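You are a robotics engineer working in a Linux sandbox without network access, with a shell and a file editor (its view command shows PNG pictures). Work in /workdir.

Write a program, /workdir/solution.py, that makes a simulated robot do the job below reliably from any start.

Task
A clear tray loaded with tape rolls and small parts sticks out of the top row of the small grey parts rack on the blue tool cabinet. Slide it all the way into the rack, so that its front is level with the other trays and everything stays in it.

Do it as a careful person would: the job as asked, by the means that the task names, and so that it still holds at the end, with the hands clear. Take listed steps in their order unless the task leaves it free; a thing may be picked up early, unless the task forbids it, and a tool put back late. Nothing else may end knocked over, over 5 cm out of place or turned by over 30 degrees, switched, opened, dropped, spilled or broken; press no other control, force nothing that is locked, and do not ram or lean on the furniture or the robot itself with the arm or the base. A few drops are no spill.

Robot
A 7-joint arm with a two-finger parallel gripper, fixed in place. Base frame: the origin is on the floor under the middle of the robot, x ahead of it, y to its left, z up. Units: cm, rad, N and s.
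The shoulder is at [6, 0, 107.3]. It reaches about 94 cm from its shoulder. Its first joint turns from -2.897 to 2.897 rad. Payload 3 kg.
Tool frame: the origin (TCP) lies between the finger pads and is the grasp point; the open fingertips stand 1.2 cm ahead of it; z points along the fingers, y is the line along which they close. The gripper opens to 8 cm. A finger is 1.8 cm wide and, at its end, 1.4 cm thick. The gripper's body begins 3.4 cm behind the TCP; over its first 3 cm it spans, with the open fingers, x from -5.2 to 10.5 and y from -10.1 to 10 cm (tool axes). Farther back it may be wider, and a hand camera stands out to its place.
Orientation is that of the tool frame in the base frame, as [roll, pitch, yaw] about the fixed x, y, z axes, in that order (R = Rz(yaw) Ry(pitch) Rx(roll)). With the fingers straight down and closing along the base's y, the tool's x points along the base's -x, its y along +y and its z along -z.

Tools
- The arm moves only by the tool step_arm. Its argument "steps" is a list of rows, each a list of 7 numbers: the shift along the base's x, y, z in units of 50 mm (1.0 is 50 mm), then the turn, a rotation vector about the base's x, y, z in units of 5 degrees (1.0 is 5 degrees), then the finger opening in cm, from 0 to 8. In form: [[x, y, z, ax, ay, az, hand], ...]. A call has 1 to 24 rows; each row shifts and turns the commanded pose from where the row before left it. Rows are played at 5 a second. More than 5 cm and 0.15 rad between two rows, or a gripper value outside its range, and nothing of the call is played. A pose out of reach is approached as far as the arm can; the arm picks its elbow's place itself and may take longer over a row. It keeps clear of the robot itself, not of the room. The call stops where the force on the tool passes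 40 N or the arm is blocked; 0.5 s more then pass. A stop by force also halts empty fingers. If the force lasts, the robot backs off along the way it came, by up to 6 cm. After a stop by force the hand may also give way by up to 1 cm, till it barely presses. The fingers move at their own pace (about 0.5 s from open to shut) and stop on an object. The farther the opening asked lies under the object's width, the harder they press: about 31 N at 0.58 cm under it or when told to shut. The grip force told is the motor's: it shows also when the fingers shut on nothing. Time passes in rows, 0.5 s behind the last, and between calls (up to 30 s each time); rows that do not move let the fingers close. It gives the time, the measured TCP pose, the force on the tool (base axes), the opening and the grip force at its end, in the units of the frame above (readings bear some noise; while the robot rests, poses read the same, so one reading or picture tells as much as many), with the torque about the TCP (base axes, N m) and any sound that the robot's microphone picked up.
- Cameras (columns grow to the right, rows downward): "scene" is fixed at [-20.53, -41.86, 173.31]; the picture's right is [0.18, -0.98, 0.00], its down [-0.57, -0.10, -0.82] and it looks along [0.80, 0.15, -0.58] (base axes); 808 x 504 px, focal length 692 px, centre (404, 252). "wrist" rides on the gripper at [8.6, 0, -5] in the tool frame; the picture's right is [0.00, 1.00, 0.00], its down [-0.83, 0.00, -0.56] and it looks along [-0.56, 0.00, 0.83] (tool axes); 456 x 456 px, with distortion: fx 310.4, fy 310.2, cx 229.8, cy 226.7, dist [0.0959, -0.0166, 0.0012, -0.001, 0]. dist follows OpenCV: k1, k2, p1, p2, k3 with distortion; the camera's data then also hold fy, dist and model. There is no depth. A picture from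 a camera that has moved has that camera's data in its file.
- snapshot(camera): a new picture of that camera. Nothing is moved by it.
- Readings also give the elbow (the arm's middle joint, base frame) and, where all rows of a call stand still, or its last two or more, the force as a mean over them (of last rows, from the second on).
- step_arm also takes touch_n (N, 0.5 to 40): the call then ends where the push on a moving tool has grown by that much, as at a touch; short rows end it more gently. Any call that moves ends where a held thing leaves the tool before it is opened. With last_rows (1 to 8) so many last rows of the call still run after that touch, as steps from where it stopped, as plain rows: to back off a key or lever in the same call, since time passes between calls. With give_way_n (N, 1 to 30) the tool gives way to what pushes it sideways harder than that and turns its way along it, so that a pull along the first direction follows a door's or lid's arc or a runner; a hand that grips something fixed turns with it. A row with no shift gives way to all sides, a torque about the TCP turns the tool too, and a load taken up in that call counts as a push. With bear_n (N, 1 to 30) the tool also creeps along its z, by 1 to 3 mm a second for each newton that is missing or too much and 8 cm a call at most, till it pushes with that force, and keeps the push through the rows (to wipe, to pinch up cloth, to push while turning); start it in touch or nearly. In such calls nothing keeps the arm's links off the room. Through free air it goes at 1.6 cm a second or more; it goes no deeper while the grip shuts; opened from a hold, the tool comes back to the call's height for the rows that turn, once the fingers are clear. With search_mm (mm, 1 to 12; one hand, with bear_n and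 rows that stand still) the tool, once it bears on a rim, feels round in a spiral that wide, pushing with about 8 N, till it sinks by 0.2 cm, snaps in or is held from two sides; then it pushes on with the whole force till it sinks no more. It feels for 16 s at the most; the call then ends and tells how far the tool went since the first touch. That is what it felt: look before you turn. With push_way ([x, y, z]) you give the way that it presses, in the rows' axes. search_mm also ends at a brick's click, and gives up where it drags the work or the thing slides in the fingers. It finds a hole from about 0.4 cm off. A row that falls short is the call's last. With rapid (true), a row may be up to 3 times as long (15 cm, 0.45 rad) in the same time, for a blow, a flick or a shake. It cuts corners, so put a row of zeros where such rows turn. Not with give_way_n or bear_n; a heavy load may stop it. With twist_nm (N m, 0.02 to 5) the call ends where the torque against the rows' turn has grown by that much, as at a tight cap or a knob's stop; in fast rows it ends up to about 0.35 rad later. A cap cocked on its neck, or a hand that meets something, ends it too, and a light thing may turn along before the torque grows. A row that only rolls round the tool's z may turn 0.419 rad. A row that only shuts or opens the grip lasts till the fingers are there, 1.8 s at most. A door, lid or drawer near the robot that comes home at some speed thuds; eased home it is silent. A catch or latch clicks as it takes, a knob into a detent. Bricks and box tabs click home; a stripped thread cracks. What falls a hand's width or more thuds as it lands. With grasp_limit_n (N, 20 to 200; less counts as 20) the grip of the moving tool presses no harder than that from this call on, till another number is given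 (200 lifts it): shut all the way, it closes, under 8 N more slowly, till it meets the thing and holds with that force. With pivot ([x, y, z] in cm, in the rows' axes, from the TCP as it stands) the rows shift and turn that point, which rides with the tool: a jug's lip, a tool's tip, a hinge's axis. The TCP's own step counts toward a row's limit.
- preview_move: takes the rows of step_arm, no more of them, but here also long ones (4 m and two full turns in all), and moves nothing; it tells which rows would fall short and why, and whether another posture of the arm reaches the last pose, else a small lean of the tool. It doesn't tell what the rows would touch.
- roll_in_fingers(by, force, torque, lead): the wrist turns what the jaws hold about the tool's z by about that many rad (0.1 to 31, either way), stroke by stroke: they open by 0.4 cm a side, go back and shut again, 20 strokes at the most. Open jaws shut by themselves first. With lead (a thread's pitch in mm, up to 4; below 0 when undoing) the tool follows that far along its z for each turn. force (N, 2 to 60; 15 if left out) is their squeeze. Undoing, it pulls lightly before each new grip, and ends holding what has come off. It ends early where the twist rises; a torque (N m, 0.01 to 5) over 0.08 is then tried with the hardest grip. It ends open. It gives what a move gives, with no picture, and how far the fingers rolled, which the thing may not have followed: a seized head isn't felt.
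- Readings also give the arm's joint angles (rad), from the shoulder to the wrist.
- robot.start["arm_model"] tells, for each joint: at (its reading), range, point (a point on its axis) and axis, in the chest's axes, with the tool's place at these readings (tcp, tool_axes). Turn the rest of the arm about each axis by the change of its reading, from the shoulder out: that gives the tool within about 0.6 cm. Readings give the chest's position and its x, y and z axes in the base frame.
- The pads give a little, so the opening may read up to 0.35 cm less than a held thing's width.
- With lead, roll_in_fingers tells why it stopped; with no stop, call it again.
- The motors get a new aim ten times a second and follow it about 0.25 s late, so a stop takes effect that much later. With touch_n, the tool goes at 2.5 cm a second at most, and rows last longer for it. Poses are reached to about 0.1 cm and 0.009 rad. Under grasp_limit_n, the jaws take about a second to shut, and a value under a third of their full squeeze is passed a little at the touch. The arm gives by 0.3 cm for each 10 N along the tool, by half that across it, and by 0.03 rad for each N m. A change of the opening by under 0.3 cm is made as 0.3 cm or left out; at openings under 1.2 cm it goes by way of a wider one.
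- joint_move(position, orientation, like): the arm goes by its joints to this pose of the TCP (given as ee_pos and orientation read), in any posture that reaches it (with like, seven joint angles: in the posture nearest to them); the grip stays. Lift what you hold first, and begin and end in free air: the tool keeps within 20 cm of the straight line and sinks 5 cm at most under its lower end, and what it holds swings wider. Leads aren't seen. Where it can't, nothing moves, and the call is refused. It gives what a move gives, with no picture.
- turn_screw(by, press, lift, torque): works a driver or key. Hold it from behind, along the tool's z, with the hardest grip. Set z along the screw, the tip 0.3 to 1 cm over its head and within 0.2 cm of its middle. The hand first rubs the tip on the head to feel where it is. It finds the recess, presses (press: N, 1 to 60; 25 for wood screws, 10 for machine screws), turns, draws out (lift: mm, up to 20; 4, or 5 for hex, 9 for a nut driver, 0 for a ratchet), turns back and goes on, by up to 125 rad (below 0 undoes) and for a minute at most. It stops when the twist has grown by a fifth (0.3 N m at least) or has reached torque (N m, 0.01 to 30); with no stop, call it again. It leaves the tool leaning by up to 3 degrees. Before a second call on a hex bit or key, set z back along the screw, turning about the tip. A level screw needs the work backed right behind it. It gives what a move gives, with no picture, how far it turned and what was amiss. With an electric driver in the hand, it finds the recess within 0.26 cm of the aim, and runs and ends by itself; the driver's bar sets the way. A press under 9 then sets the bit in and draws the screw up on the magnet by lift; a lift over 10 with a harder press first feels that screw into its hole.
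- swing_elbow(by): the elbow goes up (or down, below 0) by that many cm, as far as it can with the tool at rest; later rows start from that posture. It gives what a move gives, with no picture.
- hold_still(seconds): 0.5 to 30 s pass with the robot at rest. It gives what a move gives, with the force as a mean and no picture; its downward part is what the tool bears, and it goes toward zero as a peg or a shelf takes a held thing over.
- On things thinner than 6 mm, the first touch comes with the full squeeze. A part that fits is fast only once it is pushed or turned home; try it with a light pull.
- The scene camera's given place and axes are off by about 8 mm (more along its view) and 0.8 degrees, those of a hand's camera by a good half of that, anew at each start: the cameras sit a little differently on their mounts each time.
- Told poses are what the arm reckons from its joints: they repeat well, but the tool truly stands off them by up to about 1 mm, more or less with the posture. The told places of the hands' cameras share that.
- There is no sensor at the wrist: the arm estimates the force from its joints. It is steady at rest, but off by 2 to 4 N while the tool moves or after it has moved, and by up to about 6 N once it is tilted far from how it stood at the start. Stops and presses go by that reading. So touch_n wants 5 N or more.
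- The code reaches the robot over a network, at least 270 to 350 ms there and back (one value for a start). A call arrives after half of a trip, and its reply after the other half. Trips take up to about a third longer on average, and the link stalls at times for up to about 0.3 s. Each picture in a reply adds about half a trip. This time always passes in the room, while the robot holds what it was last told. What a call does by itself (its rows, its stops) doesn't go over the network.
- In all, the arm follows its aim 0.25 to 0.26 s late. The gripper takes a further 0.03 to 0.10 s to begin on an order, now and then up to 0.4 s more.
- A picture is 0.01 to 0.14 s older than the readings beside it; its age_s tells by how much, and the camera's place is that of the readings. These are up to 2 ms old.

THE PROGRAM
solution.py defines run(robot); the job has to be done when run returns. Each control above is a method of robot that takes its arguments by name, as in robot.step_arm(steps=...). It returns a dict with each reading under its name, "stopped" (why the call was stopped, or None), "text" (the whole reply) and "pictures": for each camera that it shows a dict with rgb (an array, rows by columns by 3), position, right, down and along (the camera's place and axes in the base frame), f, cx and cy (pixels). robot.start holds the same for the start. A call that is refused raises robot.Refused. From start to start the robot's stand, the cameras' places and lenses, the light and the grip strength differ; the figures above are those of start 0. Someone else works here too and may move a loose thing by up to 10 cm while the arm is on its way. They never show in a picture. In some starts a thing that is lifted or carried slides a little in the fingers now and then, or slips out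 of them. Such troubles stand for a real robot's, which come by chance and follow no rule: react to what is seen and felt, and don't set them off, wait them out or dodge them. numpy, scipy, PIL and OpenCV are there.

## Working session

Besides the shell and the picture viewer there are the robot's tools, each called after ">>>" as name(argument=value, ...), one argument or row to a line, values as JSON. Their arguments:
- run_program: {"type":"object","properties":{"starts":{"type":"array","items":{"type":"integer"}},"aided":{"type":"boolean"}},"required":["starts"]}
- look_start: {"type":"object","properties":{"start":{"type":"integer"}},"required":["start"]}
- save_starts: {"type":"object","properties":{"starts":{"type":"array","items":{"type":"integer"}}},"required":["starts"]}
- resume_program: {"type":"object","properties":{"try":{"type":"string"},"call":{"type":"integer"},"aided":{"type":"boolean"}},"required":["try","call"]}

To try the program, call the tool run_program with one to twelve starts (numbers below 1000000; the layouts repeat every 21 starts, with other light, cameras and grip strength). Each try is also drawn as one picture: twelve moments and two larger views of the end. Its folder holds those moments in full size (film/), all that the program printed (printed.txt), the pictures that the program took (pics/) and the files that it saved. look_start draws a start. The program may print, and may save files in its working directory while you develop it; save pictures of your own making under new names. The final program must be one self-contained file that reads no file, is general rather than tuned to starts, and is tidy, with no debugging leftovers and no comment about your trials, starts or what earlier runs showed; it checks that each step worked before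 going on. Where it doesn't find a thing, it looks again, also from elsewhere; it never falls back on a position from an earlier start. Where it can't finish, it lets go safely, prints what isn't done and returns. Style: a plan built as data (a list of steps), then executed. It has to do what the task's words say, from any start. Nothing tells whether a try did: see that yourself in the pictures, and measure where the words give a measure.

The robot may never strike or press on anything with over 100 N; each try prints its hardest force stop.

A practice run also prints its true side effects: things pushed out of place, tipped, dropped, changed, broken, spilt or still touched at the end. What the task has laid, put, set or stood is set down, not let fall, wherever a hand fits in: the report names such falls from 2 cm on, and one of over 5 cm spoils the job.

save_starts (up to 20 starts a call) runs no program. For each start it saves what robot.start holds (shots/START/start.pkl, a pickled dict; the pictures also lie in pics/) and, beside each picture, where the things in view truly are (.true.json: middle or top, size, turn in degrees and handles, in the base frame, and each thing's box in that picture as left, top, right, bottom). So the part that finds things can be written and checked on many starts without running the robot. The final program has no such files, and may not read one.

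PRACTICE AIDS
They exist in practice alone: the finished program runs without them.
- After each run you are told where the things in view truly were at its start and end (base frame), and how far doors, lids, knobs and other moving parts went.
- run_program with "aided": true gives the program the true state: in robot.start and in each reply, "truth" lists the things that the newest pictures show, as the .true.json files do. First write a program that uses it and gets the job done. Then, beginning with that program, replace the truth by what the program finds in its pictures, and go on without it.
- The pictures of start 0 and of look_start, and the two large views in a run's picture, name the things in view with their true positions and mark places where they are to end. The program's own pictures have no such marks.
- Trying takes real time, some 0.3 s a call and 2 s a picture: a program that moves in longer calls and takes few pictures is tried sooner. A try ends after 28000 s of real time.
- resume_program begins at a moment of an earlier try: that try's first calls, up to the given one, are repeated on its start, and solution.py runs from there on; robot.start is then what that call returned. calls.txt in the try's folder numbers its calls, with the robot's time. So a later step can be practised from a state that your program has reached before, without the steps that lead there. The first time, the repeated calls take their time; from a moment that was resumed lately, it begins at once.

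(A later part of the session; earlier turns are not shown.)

```bash
cd /workdir && cp dev/good.py solution.py && cat -n solution.py
```

```text
     1	"""Slide the tray that sticks out of the parts rack all the way in.
     2	
     3	The red tape roll tells which way to look. Pairs of wrist pictures then place
     4	the trays' labels in space: those of the shut trays give the rack's front, and
     5	the one standing out of the top row is on the tray to push. The shut fingertips
     6	ease it home, and a last pair of pictures checks that it is level with the
     7	others and still loaded.
     8	
     9	Lengths are in cm, angles in rad and forces in N, all in the base frame.
    10	"""
    11	from collections import namedtuple
    12	
    13	import cv2
    14	import numpy as np
    15	from scipy.optimize import minimize
    16	from scipy.spatial.transform import Rotation
    17	
    18	# The robot.
    19	UP = np.array([0.0, 0.0, 1.0])
    20	SHOULDER = np.array([6.0, 0.0, 107.3])
    21	CAMERA_IN_TOOL = np.array([8.6, 0.0, -5.0])
    22	MOUNT_SHIFT = 3.0                   # the most that the camera may be off along its view
    23	MOUNT_TWIST = 0.045                 # and about it
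    24	OPEN, SHUT = 8.0, 0.0
    25	MAX_ROWS = 24
    26	SHIFT_UNIT, TURN_UNIT = 5.0, np.radians(5)
    27	ROW_SHIFT, ROW_TURN = 2.0, 0.07     # mean size of a row in free air
    28	
    29	# The things.
    30	ROLL_DIAMETER, ROLL_CORE, ROLL_HEIGHT = 5.7, 3.6, 1.6
    31	LETTERING_WIDTH, LETTERING_HEIGHT = (1.5, 8.0), (0.35, 2.0)
    32	TRAY_WIDTH, TRAY_HEIGHT, TRAY_DEPTH = 12.9, 9.7, 16.0
    33	
    34	# Looking. A tilt is the fingers' lean from straight down.
    35	BASELINE = 8.0                      # between the two pictures of a pair
    36	SEARCH_RADIUS = (24.0, 38.0)        # the camera's distance from the shoulder
    37	SEARCH_RISE = 29.0                  # its height over the shoulder
    38	SEARCH_FROM_ROLL = 26.0
    39	SEARCH_TILT = np.radians(24)
    40	SEARCH_FAN = np.radians([0, -20, 20, -40, 40, -60, 60])
    41	SEARCH_LOOKS = 12
    42	SURVEY_TILT = np.radians(36)
    43	SURVEY_FROM_TRAY, SURVEY_FROM_RACK = 18.0, 24.0
    44	SURVEY_PLACES = ((0.0, 1.0, 4.5), (2.0, 4.0, 8.0), (1.0, -2.0, 2.0))    # back, aside, up
    45	LEVEL_WITHIN = 0.2
    46	
    47	# Pushing.
    48	PUSH_TILT = np.radians(45)
    49	TIP_AHEAD, TIP_BELOW = 1.2, 0.2     # where the shut fingertips touch, from the TCP
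    50	STANDOFF = MOUNT_SHIFT + 1.5
    51	SLIDE_ROW, CREEP_ROW = 0.45, 0.2
    52	PUSH_FORCES = (9.0, 13.0, 18.0)     # what ends the first push and any later ones
    53	RETRIES = 4
    54	
    55	# Where the camera stands to search, looking outward from the shoulder.
    56	Lookout = namedtuple("Lookout", "heading radius")
    57	# A label's middle, and the horizontal way into the face that bears it.
    58	Label = namedtuple("Label", "middle inward")
    59	# A tray's label, the way into the rack, how far the tray stands before the
    60	# other fronts, and the side on which most of them lie (1 left, -1 right).
    61	Tray = namedtuple("Tray", "label inward out side")
    62	# A step of the plan, and the step to go back to if it doesn't work.
    63	Step = namedtuple("Step", "name action redo")
    64	
    65	
    66	class Unfinished(Exception):
    67	    """A step didn't work."""
    68	
    69	
    70	class OutOfReach(Unfinished):
    71	    """The arm couldn't take a pose."""
    72	
    73	
    74	# ---------------------------------------------------------------- geometry
    75	
    76	def level(heading):
    77	    """The horizontal unit vector with this heading."""
    78	    return np.array([np.cos(heading), np.sin(heading), 0.0])
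    79	
    80	
    81	def heading_of(vector):
    82	    return float(np.arctan2(vector[1], vector[0]))
    83	
    84	
    85	def left_of(direction):
    86	    return np.cross(UP, direction)
    87	
    88	
    89	def wrapped(angle):
    90	    return (angle + np.pi) % (2 * np.pi) - np.pi
    91	
    92	
    93	def to_polar(point):
    94	    """Heading and horizontal distance from the shoulder, and height."""
    95	    away = point - SHOULDER
    96	    return np.array([heading_of(away), np.hypot(away[0], away[1]), point[2]])
    97	
    98	
    99	def from_polar(heading, radius, height):
   100	    return np.append((SHOULDER + radius * level(heading))[:2], height)
   101	
   102	
   103	def tool_facing(direction, tilt):
   104	    """The tool leaning toward a horizontal direction, its camera under the hand."""
   105	    z = direction * np.sin(tilt) - UP * np.cos(tilt)
   106	    y = left_of(direction)
   107	    return Rotation.from_matrix(np.column_stack([np.cross(y, z), y, z]))
   108	
   109	
   110	# ---------------------------------------------------------------- seeing
   111	
   112	class View:
   113	    """A picture with its camera's geometry."""
   114	
   115	    def __init__(self, picture):
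   116	        self.rgb = np.asarray(picture["rgb"])
   117	        self.grey = cv2.cvtColor(self.rgb, cv2.COLOR_RGB2GRAY).astype(np.float32)
   118	        self.position = np.asarray(picture["position"], float)
   119	        self.axes = np.array([picture[k] for k in ("right", "down", "along")], float)
   120	        self.focal = np.array([picture["f"], picture.get("fy", picture["f"])], float)
   121	        self.centre = np.array([picture["cx"], picture["cy"]], float)
   122	        self.dist = np.asarray(picture.get("dist", np.zeros(5)), float)
   123	
   124	    def rays(self, pixels):
   125	        """Directions through the pixels, of unit depth along the view."""
   126	        flat = ((np.asarray(pixels, float) - self.centre) / self.focal).reshape(-1, 1, 2)
   127	        flat = cv2.undistortPoints(flat, np.eye(3), self.dist).reshape(-1, 2)
   128	        return np.column_stack([flat, np.ones(len(flat))]) @ self.axes
   129	
   130	    def project(self, points):
   131	        local = (points - self.position) @ self.axes.T
   132	        depth = np.maximum(local[..., 2], 1e-3)
   133	        x, y = (np.clip(local[..., i] / depth, -1.5, 1.5) for i in (0, 1))
   134	        k1, k2, p1, p2, k3 = self.dist
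   135	        r2 = x * x + y * y
   136	        radial = 1 + r2 * (k1 + r2 * (k2 + r2 * k3))
   137	        u = x * radial + 2 * p1 * x * y + p2 * (r2 + 2 * x * x)
   138	        v = y * radial + p1 * (r2 + 2 * y * y) + 2 * p2 * x * y
   139	        return np.stack([u, v], axis=-1) * self.focal + self.centre
   140	
   141	
   142	def box(rows, columns):
   143	    return np.ones((rows, columns), np.uint8)
   144	
   145	
   146	def pixels_of(mask):
   147	    return np.argwhere(mask)[:, ::-1]
   148	
   149	
   150	def blobs(mask, least):
   151	    """The pixels of each connected patch that has at least that many."""
   152	    count, index, stats, _ = cv2.connectedComponentsWithStats(mask.astype(np.uint8))
   153	    return [pixels_of(index == i) for i in range(1, count) if stats[i, cv2.CC_STAT_AREA] >= least]
   154	
   155	
   156	def fill_hull(image, points, value):
   157	    cv2.fillConvexPoly(image, cv2.convexHull(points.round().astype(np.int32)), value)
   158	
   159	
   160	def redness(view):
   161	    """How red each pixel is, from 0 to 1, with the light's colour taken out."""
   162	    rgb = cv2.GaussianBlur(view.rgb.astype(np.float32), (0, 0), 1.0) + 8
   163	    lit = view.grey >= np.percentile(view.grey, 25)
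   164	    cast = np.median((rgb / rgb.mean(axis=2, keepdims=True))[lit], axis=0)
   165	    red, green, blue = np.moveaxis(rgb / cast, 2, 0)
   166	    excess = (red - np.maximum(green, blue) - 1.5 * np.abs(green - blue)) / red
   167	    return np.clip((excess - 0.05) / 0.2, 0, 1).astype(np.float32)
   168	
   169	
   170	def roll_template(view, place):
   171	    """The red of a roll that lies flat at this place, as the view would show it."""
   172	    circle = np.array([level(a) for a in np.linspace(0, 2 * np.pi, 24, endpoint=False)])
   173	    top, foot = place + UP * ROLL_HEIGHT / 2, place - UP * ROLL_HEIGHT / 2
   174	    rims = np.vstack([top + circle * ROLL_DIAMETER / 2, foot + circle * ROLL_DIAMETER / 2])
   175	    outline = view.project(rims) - view.project(place)
   176	    core = view.project(top + circle * ROLL_CORE / 2) - view.project(place)
   177	    half = int(1.7 * np.abs(outline).max())
   178	    template = np.zeros((2 * half + 1, 2 * half + 1), np.float32)
   179	    fill_hull(template, outline + half, 1)
   180	    fill_hull(template, core + half, 0)
   181	    return template
   182	
   183	
   184	def roll_sightings(view):
   185	    """Score and rough place of each red ring within reach, placed by its size in the picture."""
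   186	    red = redness(view)
   187	    margin = max(red.shape)
   188	    padded = np.pad(red, margin)
   189	    patches = cv2.morphologyEx((red > 0.5).astype(np.uint8), cv2.MORPH_CLOSE, box(15, 15))
   190	    sightings = []
   191	    for pixels in blobs(patches, 100):
   192	        ray = view.rays(pixels.mean(axis=0))[0]
   193	        low, high = pixels.min(axis=0), pixels.max(axis=0)
   194	        fits = []
   195	        for depth in view.focal[0] * ROLL_DIAMETER / np.geomspace(28, 100, 40):
   196	            template = roll_template(view, view.position + depth * ray)
   197	            half = len(template) // 2
   198	            (u0, v0), (u1, v1) = low - half + margin, high + half + 1 + margin
   199	            overlap, total = (cv2.matchTemplate(padded[v0:v1, u0:u1], kernel, cv2.TM_CCORR)
   200	                              for kernel in (template, np.ones_like(template)))
   201	            # Stray red counts for more than missing red, as a label may hide part of the ring.
   202	            _, score, _, at = cv2.minMaxLoc(overlap / (0.7 * total + 0.3 * template.sum()))
   203	            fits.append((score, view.position + depth * view.rays(low + at)[0]))
   204	        score, place = max(fits, key=lambda fit: fit[0])
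   205	        if score > 0.5 and 30 < to_polar(place)[1] < 90 and abs(place[2] - SHOULDER[2]) < 30:
   206	            sightings.append((score, place))
   207	    return sightings
   208	
   209	
   210	def roll_lookouts(views):
   211	    """A Lookout on each roll that the views show, likeliest first."""
   212	    sightings = [sighting for view in views for sighting in roll_sightings(view)]
   213	    places = [to_polar(place) for _, place in sorted(sightings, key=lambda s: -s[0])]
   214	    return [Lookout(heading, np.clip(radius - SEARCH_FROM_ROLL, *SEARCH_RADIUS))
   215	            for heading, radius, _ in places]
   216	
   217	
   218	def lettering(view):
   219	    """The pixels of each line of dark lettering: a dense run of upright strokes."""
   220	    grey = cv2.GaussianBlur(view.grey, (0, 0), 0.5)
   221	    paper = cv2.morphologyEx(grey, cv2.MORPH_CLOSE, box(1, 13))
   222	    text = np.zeros(grey.shape, bool)
   223	    for contrast, gap, core in ((0.18, 7, (3, 15)), (0.3, 9, (2, 13)), (0.4, 15, (4, 25))):
   224	        strokes = (paper - grey > np.maximum(contrast * paper, 10)).astype(np.uint8)
   225	        lines = cv2.morphologyEx(strokes, cv2.MORPH_CLOSE, box(1, gap))
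   226	        for pixels in blobs(cv2.morphologyEx(lines, cv2.MORPH_OPEN, box(*core)), 50):
   227	            spread, ways = np.linalg.eigh(np.cov(pixels.T))
   228	            thick, long = np.sqrt(12 * np.abs(spread))
   229	            lying = abs(ways[0, 1]) > 0.8
   230	            if lying and 3 <= thick <= 30 and 2 * thick <= long <= 14 * thick:
   231	                text[pixels[:, 1], pixels[:, 0]] = True
   232	    return blobs(text, 50)
   233	
   234	
   235	def on_planes(view, rays, middle_ray, depths, heading):
   236	    """Where the rays meet upright planes through the points at these depths on the middle ray."""
   237	    normal = level(heading)
   238	    scale = np.reshape(depths, (-1, 1)) * (middle_ray @ normal) / np.maximum(rays @ normal, 0.05)
   239	    return view.position + scale[..., None] * rays
   240	
   241	
   242	def place_label(pixels, first, second):
   243	    """Width and Label of a line of lettering, by matching it in a second view, or None."""
   244	    mask = np.zeros(first.grey.shape, np.uint8)
   245	    mask[pixels[:, 1], pixels[:, 0]] = 1
   246	    patch = pixels_of(cv2.dilate(mask, box(5, 5)))
   247	    patch = patch[::1 + len(patch) // 700]
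   248	    sample = cv2.GaussianBlur(first.grey, (0, 0), 0.8)[patch[:, 1], patch[:, 0]]
   249	    sample = (sample - sample.mean()) / (sample.std() + 1e-6)
   250	    other = cv2.GaussianBlur(second.grey, (0, 0), 0.8)
   251	    rays, middle_ray = first.rays(patch), first.rays(pixels.mean(axis=0))[0]
   252	
   253	    def likeness(depths, heading, twists):
   254	        there = second.project(on_planes(first, rays, middle_ray, depths, heading))
   255	        u, v = there[..., 0], there[..., 1]
   256	        # A camera that sits twisted on its mount sees things rise as they shift sideways.
   257	        seen = np.array([cv2.remap(other, np.float32(u), np.float32(v + twist * (u - patch[:, 0])),
   258	                                   cv2.INTER_LINEAR) for twist in np.atleast_1d(twists)])
   259	        return (seen * sample).mean(axis=2) / (seen.std(axis=2) + 0.5)
   260	
   261	    depths = 1 / np.linspace(1 / 75, 1 / 10, 220)
   262	    headings = heading_of(first.axes[2]) + np.radians(np.arange(-36, 37, 12))
   263	    twists = np.array([-0.4, 0.0, 0.4]) * MOUNT_TWIST
   264	    scores = np.array([likeness(depths, heading, twists) for heading in headings])
   265	    h, t, d = np.unravel_index(scores.argmax(), scores.shape)
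   266	    guess = np.array([depths[d], headings[h], twists[t]])
   267	    simplex = np.vstack([guess, guess + np.diag([0.2, 0.08, 0.005])])
   268	    best = minimize(lambda p: -likeness(*p).item(), guess, method="Nelder-Mead",
   269	                    options={"initial_simplex": simplex, "xatol": 0.005, "fatol": 1e-4})
   270	    depth, heading, twist = best.x
   271	    points = on_planes(first, first.rays(pixels), middle_ray, depth, heading)[0]
   272	    width = np.sqrt(12) * (points @ left_of(level(heading))).std()
   273	    height = np.sqrt(12) * points[:, 2].std()
   274	    if (-best.fun > 0.8 and abs(twist) < MOUNT_TWIST
   275	            and LETTERING_WIDTH[0] < width < LETTERING_WIDTH[1]
   276	            and LETTERING_HEIGHT[0] < height < LETTERING_HEIGHT[1]):
   277	        return width, Label(points.mean(axis=0), level(heading))
   278	    return None
   279	
   280	
   281	def labels_in(pair):
   282	    """The labels that a pair of views shows, each from its fullest sighting."""
   283	    sightings = [place_label(pixels, first, second)
   284	                 for first, second in (pair, pair[::-1]) for pixels in lettering(first)]
   285	    labels = []
   286	    for _, label in sorted(filter(None, sightings), key=lambda s: -s[0]):
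   287	        if all(np.linalg.norm(label.middle - known.middle) > 4 for known in labels):
   288	            labels.append(label)
   289	    return labels
   290	
   291	
   292	def measure_tray(label, labels, least):
   293	    """The top-row tray with this label, against a plane of at least so many others, or None."""
   294	    others = np.array([other.middle - label.middle for other in labels if other is not label])
   295	    if len(others) < least:
   296	        return None
   297	    heading = heading_of(np.median([other.inward for other in labels], axis=0))
   298	    for tolerance in (2.0, 0.7):
   299	        depths = others @ level(heading)
   300	        alike = np.abs(depths[:, None] - depths) < tolerance
   301	        members = others[alike[alike.sum(axis=1).argmax()]]
   302	        across, height = members @ left_of(level(heading)), members[:, 2]
   303	        # The plane may turn and lean a little; with few labels it is held near square.
   304	        terms = np.column_stack([np.ones(len(members)), across, height])
   305	        out, turn, _ = np.linalg.solve(terms.T @ terms + np.diag([0, 10, 10]),
   306	                                       terms.T @ (members @ level(heading)))
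   307	        heading -= np.arctan(turn)
   308	    columns = across / TRAY_WIDTH
   309	    in_column = np.median(np.abs(columns - columns.round())) < 0.2
   310	    in_top_row = abs(height.max()) < TRAY_HEIGHT / 4
   311	    faces_inward = label.inward @ level(heading) > np.cos(np.radians(20))
   312	    if (len(members) >= least and in_column and in_top_row and faces_inward
   313	            and -1 < out < TRAY_DEPTH):
   314	        return Tray(label.middle, level(heading), float(out), 1 if across.mean() >= 0 else -1)
   315	    return None
   316	
   317	
   318	def top_row(pair, least=3):
   319	    labels = labels_in(pair)
   320	    return list(filter(None, (measure_tray(label, labels, least) for label in labels)))
   321	
   322	
   323	def holds_roll(pair, tray):
   324	    """Whether the red roll shows through the tray, under its label."""
   325	    corners = np.array([tray.label + deep * tray.inward + aside * left_of(tray.inward) - low * UP
   326	                        for deep in (0, 0.8 * TRAY_DEPTH)
   327	                        for aside in (-0.4 * TRAY_WIDTH, 0.4 * TRAY_WIDTH)
   328	                        for low in (0.3 * TRAY_HEIGHT, 0.75 * TRAY_HEIGHT)])
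   329	    for view in pair:
   330	        window = np.zeros(view.grey.shape, np.uint8)
   331	        fill_hull(window, view.project(corners), 1)
   332	        if (redness(view) * window).sum() > 100:
   333	            return True
   334	    return False
   335	
   336	
   337	def loaded_tray(pair, least=3):
   338	    """The top-row tray that stands out farthest or, if none does, the one with the roll."""
   339	    trays = top_row(pair, least)
   340	    standing_out = [tray for tray in trays if tray.out > 1.5]
   341	    candidates = standing_out or [tray for tray in trays if holds_roll(pair, tray)]
   342	    return max(candidates, key=lambda tray: tray.out, default=None)
   343	
   344	
   345	def same_tray(pair, known):
   346	    """The known tray as the pair shows it, however far in it is by now, or None."""
   347	    for tray in top_row(pair):
   348	        shift = tray.label - known.label
   349	        if abs(shift @ left_of(known.inward)) < TRAY_WIDTH / 3 and abs(shift[2]) < TRAY_HEIGHT / 4:
   350	            return tray
   351	    return None
   352	
   353	
   354	# ---------------------------------------------------------------- moving
   355	
   356	class Arm:
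   357	    """The robot, moved by poses instead of rows."""
   358	
   359	    def __init__(self, robot):
   360	        self.robot = robot
   361	        self.reading = robot.start
   362	
   363	    @property
   364	    def position(self):
   365	        return np.array(self.reading["ee_pos"], float)
   366	
   367	    @property
   368	    def rotation(self):
   369	        return Rotation.from_euler("xyz", self.reading["orientation"])
   370	
   371	    def play(self, rows, **options):
   372	        """Play rows of (shift, turn, opening); tell whether something stopped them."""
   373	        steps = [[*map(float, shift / SHIFT_UNIT), *map(float, turn / TURN_UNIT), opening]
   374	                 for shift, turn, opening in rows]
   375	        for i in range(0, len(steps), MAX_ROWS):
   376	            self.reading = self.robot.step_arm(steps=steps[i:i + MAX_ROWS], **options)
   377	            if self.reading["stopped"]:
   378	                return True
   379	            if "out of reach" in self.reading["text"]:
   380	                break
   381	        return False
   382	
   383	    def is_at(self, position, rotation):
   384	        return (np.linalg.norm(self.position - position) < 0.5
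   385	                and (rotation * self.rotation.inv()).magnitude() < 0.04)
   386	
   387	    def go(self, position, rotation, opening):
   388	        """Go through free air on an arc round the shoulder, easing in and out."""
   389	        for _ in range(3):
   390	            begin = to_polar(self.position)
   391	            change = to_polar(position) - begin
   392	            change[0] = wrapped(change[0])
   393	            turn = (rotation * self.rotation.inv()).as_rotvec()
   394	            length = np.linalg.norm(change * [max(begin[1], begin[1] + change[1]), 1, 1])
   395	            count = int(np.ceil(max(4, length / ROW_SHIFT, np.linalg.norm(turn) / ROW_TURN)))
   396	            t = np.linspace(0, 1, count + 1)
   397	            shares = (t + 3 * t ** 2 - 2 * t ** 3) / 2
   398	            path = np.array([from_polar(*(begin + share * change)) for share in shares])
   399	            rows = [(shift, turn * share, opening)
   400	                    for shift, share in zip(np.diff(path, axis=0), np.diff(shares))]
   401	            if self.play(rows + [(np.zeros(3), np.zeros(3), opening)] * 2):
   402	                raise Unfinished(f"the arm was {self.reading['stopped']}")
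   403	            if self.is_at(position, rotation):
   404	                return
   405	        raise OutOfReach("the arm can't reach that place")
   406	
   407	    def slide(self, position, row, **options):
   408	        """Go straight, fingers shut, in rows up to that long; tell whether something stopped it."""
   409	        way = position - self.position
   410	        count = max(1, int(np.ceil(np.linalg.norm(way) / row)))
   411	        return self.play([(way / count, np.zeros(3), SHUT)] * count, **options)
   412	
   413	    def swing_to(self, heading, height):
   414	        """Turn round the shoulder to face that way, neither drawing in nor sinking."""
   415	        _, radius, now = to_polar(self.position)
   416	        facing = heading_of(self.rotation.apply([0, 1, 0])) - np.pi / 2
   417	        rotation = Rotation.from_rotvec(UP * wrapped(heading - facing)) * self.rotation
   418	        self.go(from_polar(heading, radius, max(now, height)), rotation, OPEN)
   419	
   420	    def snapshot(self, camera):
   421	        return View(self.robot.snapshot(camera=camera)["pictures"][camera])
   422	
   423	    def look_from(self, places, direction, tilt):
   424	        """Wrist views from these places of the camera."""
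   425	        rotation = tool_facing(direction, tilt)
   426	        views = []
   427	        for place in places:
   428	            self.go(place - rotation.apply(CAMERA_IN_TOOL), rotation, OPEN)
   429	            views.append(self.snapshot("wrist"))
   430	        return views
   431	
   432	
   433	# ---------------------------------------------------------------- the job
   434	
   435	class Job:
   436	    """The steps of the job, and what they have learnt."""
   437	
   438	    def __init__(self, robot):
   439	        self.arm = Arm(robot)
   440	        self.lookouts = roll_lookouts([View(p) for p in robot.start["pictures"].values()])
   441	        ahead = self.lookouts[0].heading if self.lookouts else to_polar(self.arm.position)[0]
   442	        self.lookouts += [Lookout(ahead + turn, radius)
   443	                          for radius in (SEARCH_RADIUS[0], np.mean(SEARCH_RADIUS))
   444	                          for turn in SEARCH_FAN]
   445	        self.tried = []
   446	        self.tray = None
   447	        self.roll_before = self.roll_now = False
   448	        self.pushes = 0
   449	        self.at_tray = False
   450	
   451	    def next_lookout(self):
   452	        """The best lookout that isn't next to one already used."""
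   453	        for lookout in self.lookouts:
   454	            place = from_polar(*lookout, SHOULDER[2] + SEARCH_RISE)
   455	            if all(np.linalg.norm(place - old) > 2.5 for old in self.tried):
   456	                self.tried.append(place)
   457	                return place, lookout.heading
   458	        raise Unfinished("no tray was seen in any direction")
   459	
   460	    def find_tray(self):
   461	        for _ in range(SEARCH_LOOKS):
   462	            place, heading = self.next_lookout()
   463	            ahead = level(heading)
   464	            aside = left_of(ahead) * BASELINE / 2
   465	            try:
   466	                self.arm.swing_to(heading, place[2])
   467	                pair = self.arm.look_from([place - aside, place + aside], ahead, SEARCH_TILT)
   468	            except OutOfReach:
   469	                continue
   470	            tray = loaded_tray(pair, least=2)
   471	            if tray:
   472	                self.tray = tray
   473	                return
   474	            self.lookouts = roll_lookouts(pair + [self.arm.snapshot("scene")]) + self.lookouts
   475	        raise Unfinished("no tray was seen")
   476	
   477	    def survey(self):
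   478	        """Measure the tray from straight ahead; from other places if it isn't made out."""
   479	        known = self.tray
   480	        distance = max(SURVEY_FROM_TRAY, SURVEY_FROM_RACK - known.out)
   481	        toward_middle = known.side * left_of(known.inward)
   482	        for back, aside, up in SURVEY_PLACES:
   483	            near = known.label - (distance + back) * known.inward + aside * toward_middle + up * UP
   484	            places = [near + BASELINE * toward_middle, near]
   485	            try:
   486	                pair = self.arm.look_from(places, known.inward, SURVEY_TILT)
   487	            except OutOfReach:
   488	                continue
   489	            tray = same_tray(pair, known) if self.pushes else loaded_tray(pair)
   490	            if tray:
   491	                self.tray = tray
   492	                self.roll_now = holds_roll(pair, tray)
   493	                self.roll_before = self.roll_before or self.roll_now
   494	                return
   495	        raise Unfinished("the tray's front wasn't made out")
   496	
   497	    def tcp_for(self, travel):
   498	        """The TCP's place with the fingertips that far past the tray's label, as last seen."""
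   499	        return self.tray.label + (travel - TIP_AHEAD) * self.tray.inward + TIP_BELOW * UP
   500	
   501	    def line_up(self):
   502	        self.arm.go(self.tcp_for(-STANDOFF), tool_facing(self.tray.inward, PUSH_TILT), SHUT)
   503	        if self.arm.reading["finger_gap"] > 0.5:
   504	            raise Unfinished("the fingers didn't shut")
   505	
   506	    def push_home(self):
   507	        """Slide the tray in, creeping wherever its stop may be, until that is felt."""
   508	        force = PUSH_FORCES[min(self.pushes, len(PUSH_FORCES) - 1)]
   509	        self.pushes += 1
   510	        self.at_tray = True
   511	        tray = self.tray
   512	        felt = (self.arm.slide(self.tcp_for(tray.out - MOUNT_SHIFT), SLIDE_ROW, touch_n=force)
   513	                or self.arm.slide(self.tcp_for(tray.out + MOUNT_SHIFT), CREEP_ROW, touch_n=force))
   514	        travel = float(np.clip((self.arm.position - self.tcp_for(0)) @ tray.inward, 0, tray.out))
   515	        self.tray = tray._replace(label=tray.label + travel * tray.inward, out=tray.out - travel)
   516	        if not felt:
   517	            raise Unfinished("the tray's stop wasn't felt")
   518	        if self.tray.out > MOUNT_SHIFT:
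   519	            raise Unfinished("the push met resistance before the tray was in")
   520	
   521	    def draw_back(self):
   522	        if self.at_tray:
   523	            clear = self.arm.position - STANDOFF * self.tray.inward
   524	            self.arm.slide(clear, ROW_SHIFT / 2)
   525	            if np.linalg.norm(self.arm.position - clear) > 1:
   526	                raise Unfinished("the hand didn't come clear of the tray")
   527	            self.at_tray = False
   528	
   529	    def check_level(self):
   530	        self.survey()
   531	        if self.tray.out > LEVEL_WITHIN:
   532	            raise Unfinished(f"the tray still stands {self.tray.out:.1f} cm out")
   533	
   534	    def check_load(self):
   535	        if self.roll_before and not self.roll_now:
   536	            raise Unfinished("the tape roll no longer shows in the tray")
   537	
   538	
   539	def make_plan(job):
   540	    return [
   541	        Step("find the tray", job.find_tray, redo=None),
   542	        Step("measure the tray", job.survey, redo="find the tray"),
   543	        Step("line up the fingertips", job.line_up, redo="measure the tray"),
   544	        Step("push the tray home", job.push_home, redo="measure the tray"),
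   545	        Step("draw the hand back", job.draw_back, redo="draw the hand back"),
   546	        Step("check that the tray is level", job.check_level, redo="measure the tray"),
   547	        Step("check that it is still loaded", job.check_load, redo=None),
   548	    ]
   549	
   550	
   551	def execute(plan, let_go, failures):
   552	    """Run the steps in order, going back after a failure; return those left undone."""
   553	    names = [step.name for step in plan]
   554	    index, retries = 0, RETRIES
   555	    while index < len(plan):
   556	        step = plan[index]
   557	        try:
   558	            step.action()
   559	            print(f"Done: {step.name}.")
   560	            index += 1
   561	        except failures as failure:
   562	            print(f"Failed to {step.name}: {failure}.")
   563	            try:
   564	                let_go()
   565	            except failures as trouble:
   566	                print(f"Failed to let go: {trouble}.")
   567	                break
   568	            if step.redo is None or retries == 0:
   569	                break
   570	            index, retries = names.index(step.redo), retries - 1
   571	    return names[index:]
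   572	
   573	
   574	def run(robot):
   575	    job = Job(robot)
   576	    undone = execute(make_plan(job), job.draw_back, (Unfinished, robot.Refused))
   577	    if undone:
   578	        print(f"Not done: {'; '.join(undone)}.")
   579	    else:
   580	        print(f"The tray is in, {abs(job.tray.out):.2f} cm from the plane of the other fronts.")
```

```bash
cd /workdir && ls && ls dev && cat dev/kin.py && cat dev/post.py && cat dev/mkdebug.py
```

```text
dev
pics
runs
shots
solution.py
start0
a.png
b.png
collect.py
geo.py
good.py
good_v2.py
kin.py
m0.png
m1.png
m2.png
m3.png
m4.png
mkdebug.py
mont.py
o1
o2
o3
o_0.8_0.6_4
o_0_1_0
o_1.0_1.3_6
post.py
post.txt
sdbg.py
sum.py
t1.py
t2.py
t3.py
t4.py
t5.py
t6.py
t7.py
tab.py
w.png
z.png
import sys; sys.path.insert(0,'dev')
import pickle, numpy as np
from scipy.spatial.transform import Rotation as R
np.set_printoptions(precision=2,suppress=True,linewidth=200)
def start(s): return pickle.load(open(f'shots/{s}/start.pkl','rb'))
M=start(3016)['arm_model']; CH=np.array([0,0,107.3])
def fk(q):
    Rm=np.eye(3); t=np.zeros(3); pts=[]
    for a,p,d in zip(M['axis'],M['point'],np.array(q)-M['at']):
        a=np.array(a);p=np.array(p); pts.append(Rm@p+t+CH)
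        r=R.from_rotvec(a/np.linalg.norm(a)*d).as_matrix()
        t=t+Rm@(p-r@p); Rm=Rm@r
    return np.array(pts),Rm@M['tcp']+t+CH,Rm@np.array(M['tool_axes']).T
def hand(tcp,ax):
    c=[(x,y,z) for x in(-5.2,10.5) for y in(-10,10) for z in(-3.4,-6.4)]+[(0,5,1.2),(0,-5,1.2)]
    return tcp+np.array(c)@ax.T
if __name__=='__main__':
    for s in (21013,3070,3100,3088,7):
        d=start(s); q0=np.array(d['joint angles']); P,t,ax=fk(q0); print(s,'fk',t,d['ee_pos'],P[3],d['elbow'])
        q1=np.array([1.48,-0.35,0,1.45,0,2.04,0])
        for u in np.linspace(0,1,11):
            P,t,ax=fk(q0+u*(q1-q0)); H=hand(t,ax); print('  %.1f'%u,'elbow',P[3],'wrist',P[4],'tcp',t,'z',ax[:,2],'hand low %.1f maxy %.1f'%(H[:,2].min(),H[:,1].max()))
import pickle, glob, numpy as np
np.set_printoptions(precision=2,suppress=True,linewidth=200)
rows=[]
for f in glob.glob('shots/*/start.pkl'):
    s=int(f.split('/')[1]); d=pickle.load(open(f,'rb'))
    p=np.array(d['ee_pos']); k=[k for k in d if 'joint' in k]
    rows.append((np.degrees(np.arctan2(p[1],p[0]-6)),s,p,np.array(d['orientation']),np.array(d[k[0]]),np.array(d['elbow'])))
for h,s,p,o,q,e in sorted(rows,key=lambda r:r[0]): print('%5d %2d h%5.0f r%3.0f'%(s,s%21,h,np.hypot(p[0]-6,p[1])),p,o,q,e)
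print(d.keys()); print(d['arm_model'])
import sys
src=open(sys.argv[1] if len(sys.argv)>1 else 'dev/good.py').read()
src+='''

_run = run
class _Spy:
    def __init__(self, robot):
        self.r = robot; self.start = robot.start; self.Refused = robot.Refused; self.n = 0
    def snapshot(self, **k):
        self.n += 1
        return self.r.snapshot(**k)
    def step_arm(self, **k):
        self.n += 1
        out = self.r.step_arm(**k)
        if 'touch_n' in k or k['steps'][0][6] == 0:
            print(self.n, 'rows', len(k['steps']), {a: b for a, b in k.items() if a != 'steps'}, 'sum', np.round(np.sum(k['steps'], axis=0)[:3] * 5, 2), '|', out['stopped'], '|', out['text'].replace('\\n', ' ; ')[:620])
        return out
_survey = Job.survey
def _s(self):
    _survey(self); print('tray', np.round(self.tray.label, 2), np.round(self.tray.inward, 3), round(self.tray.out, 3))
Job.survey = _s
def run(robot):
    _run(_Spy(robot))
'''
open('solution.py','w').write(src)
```

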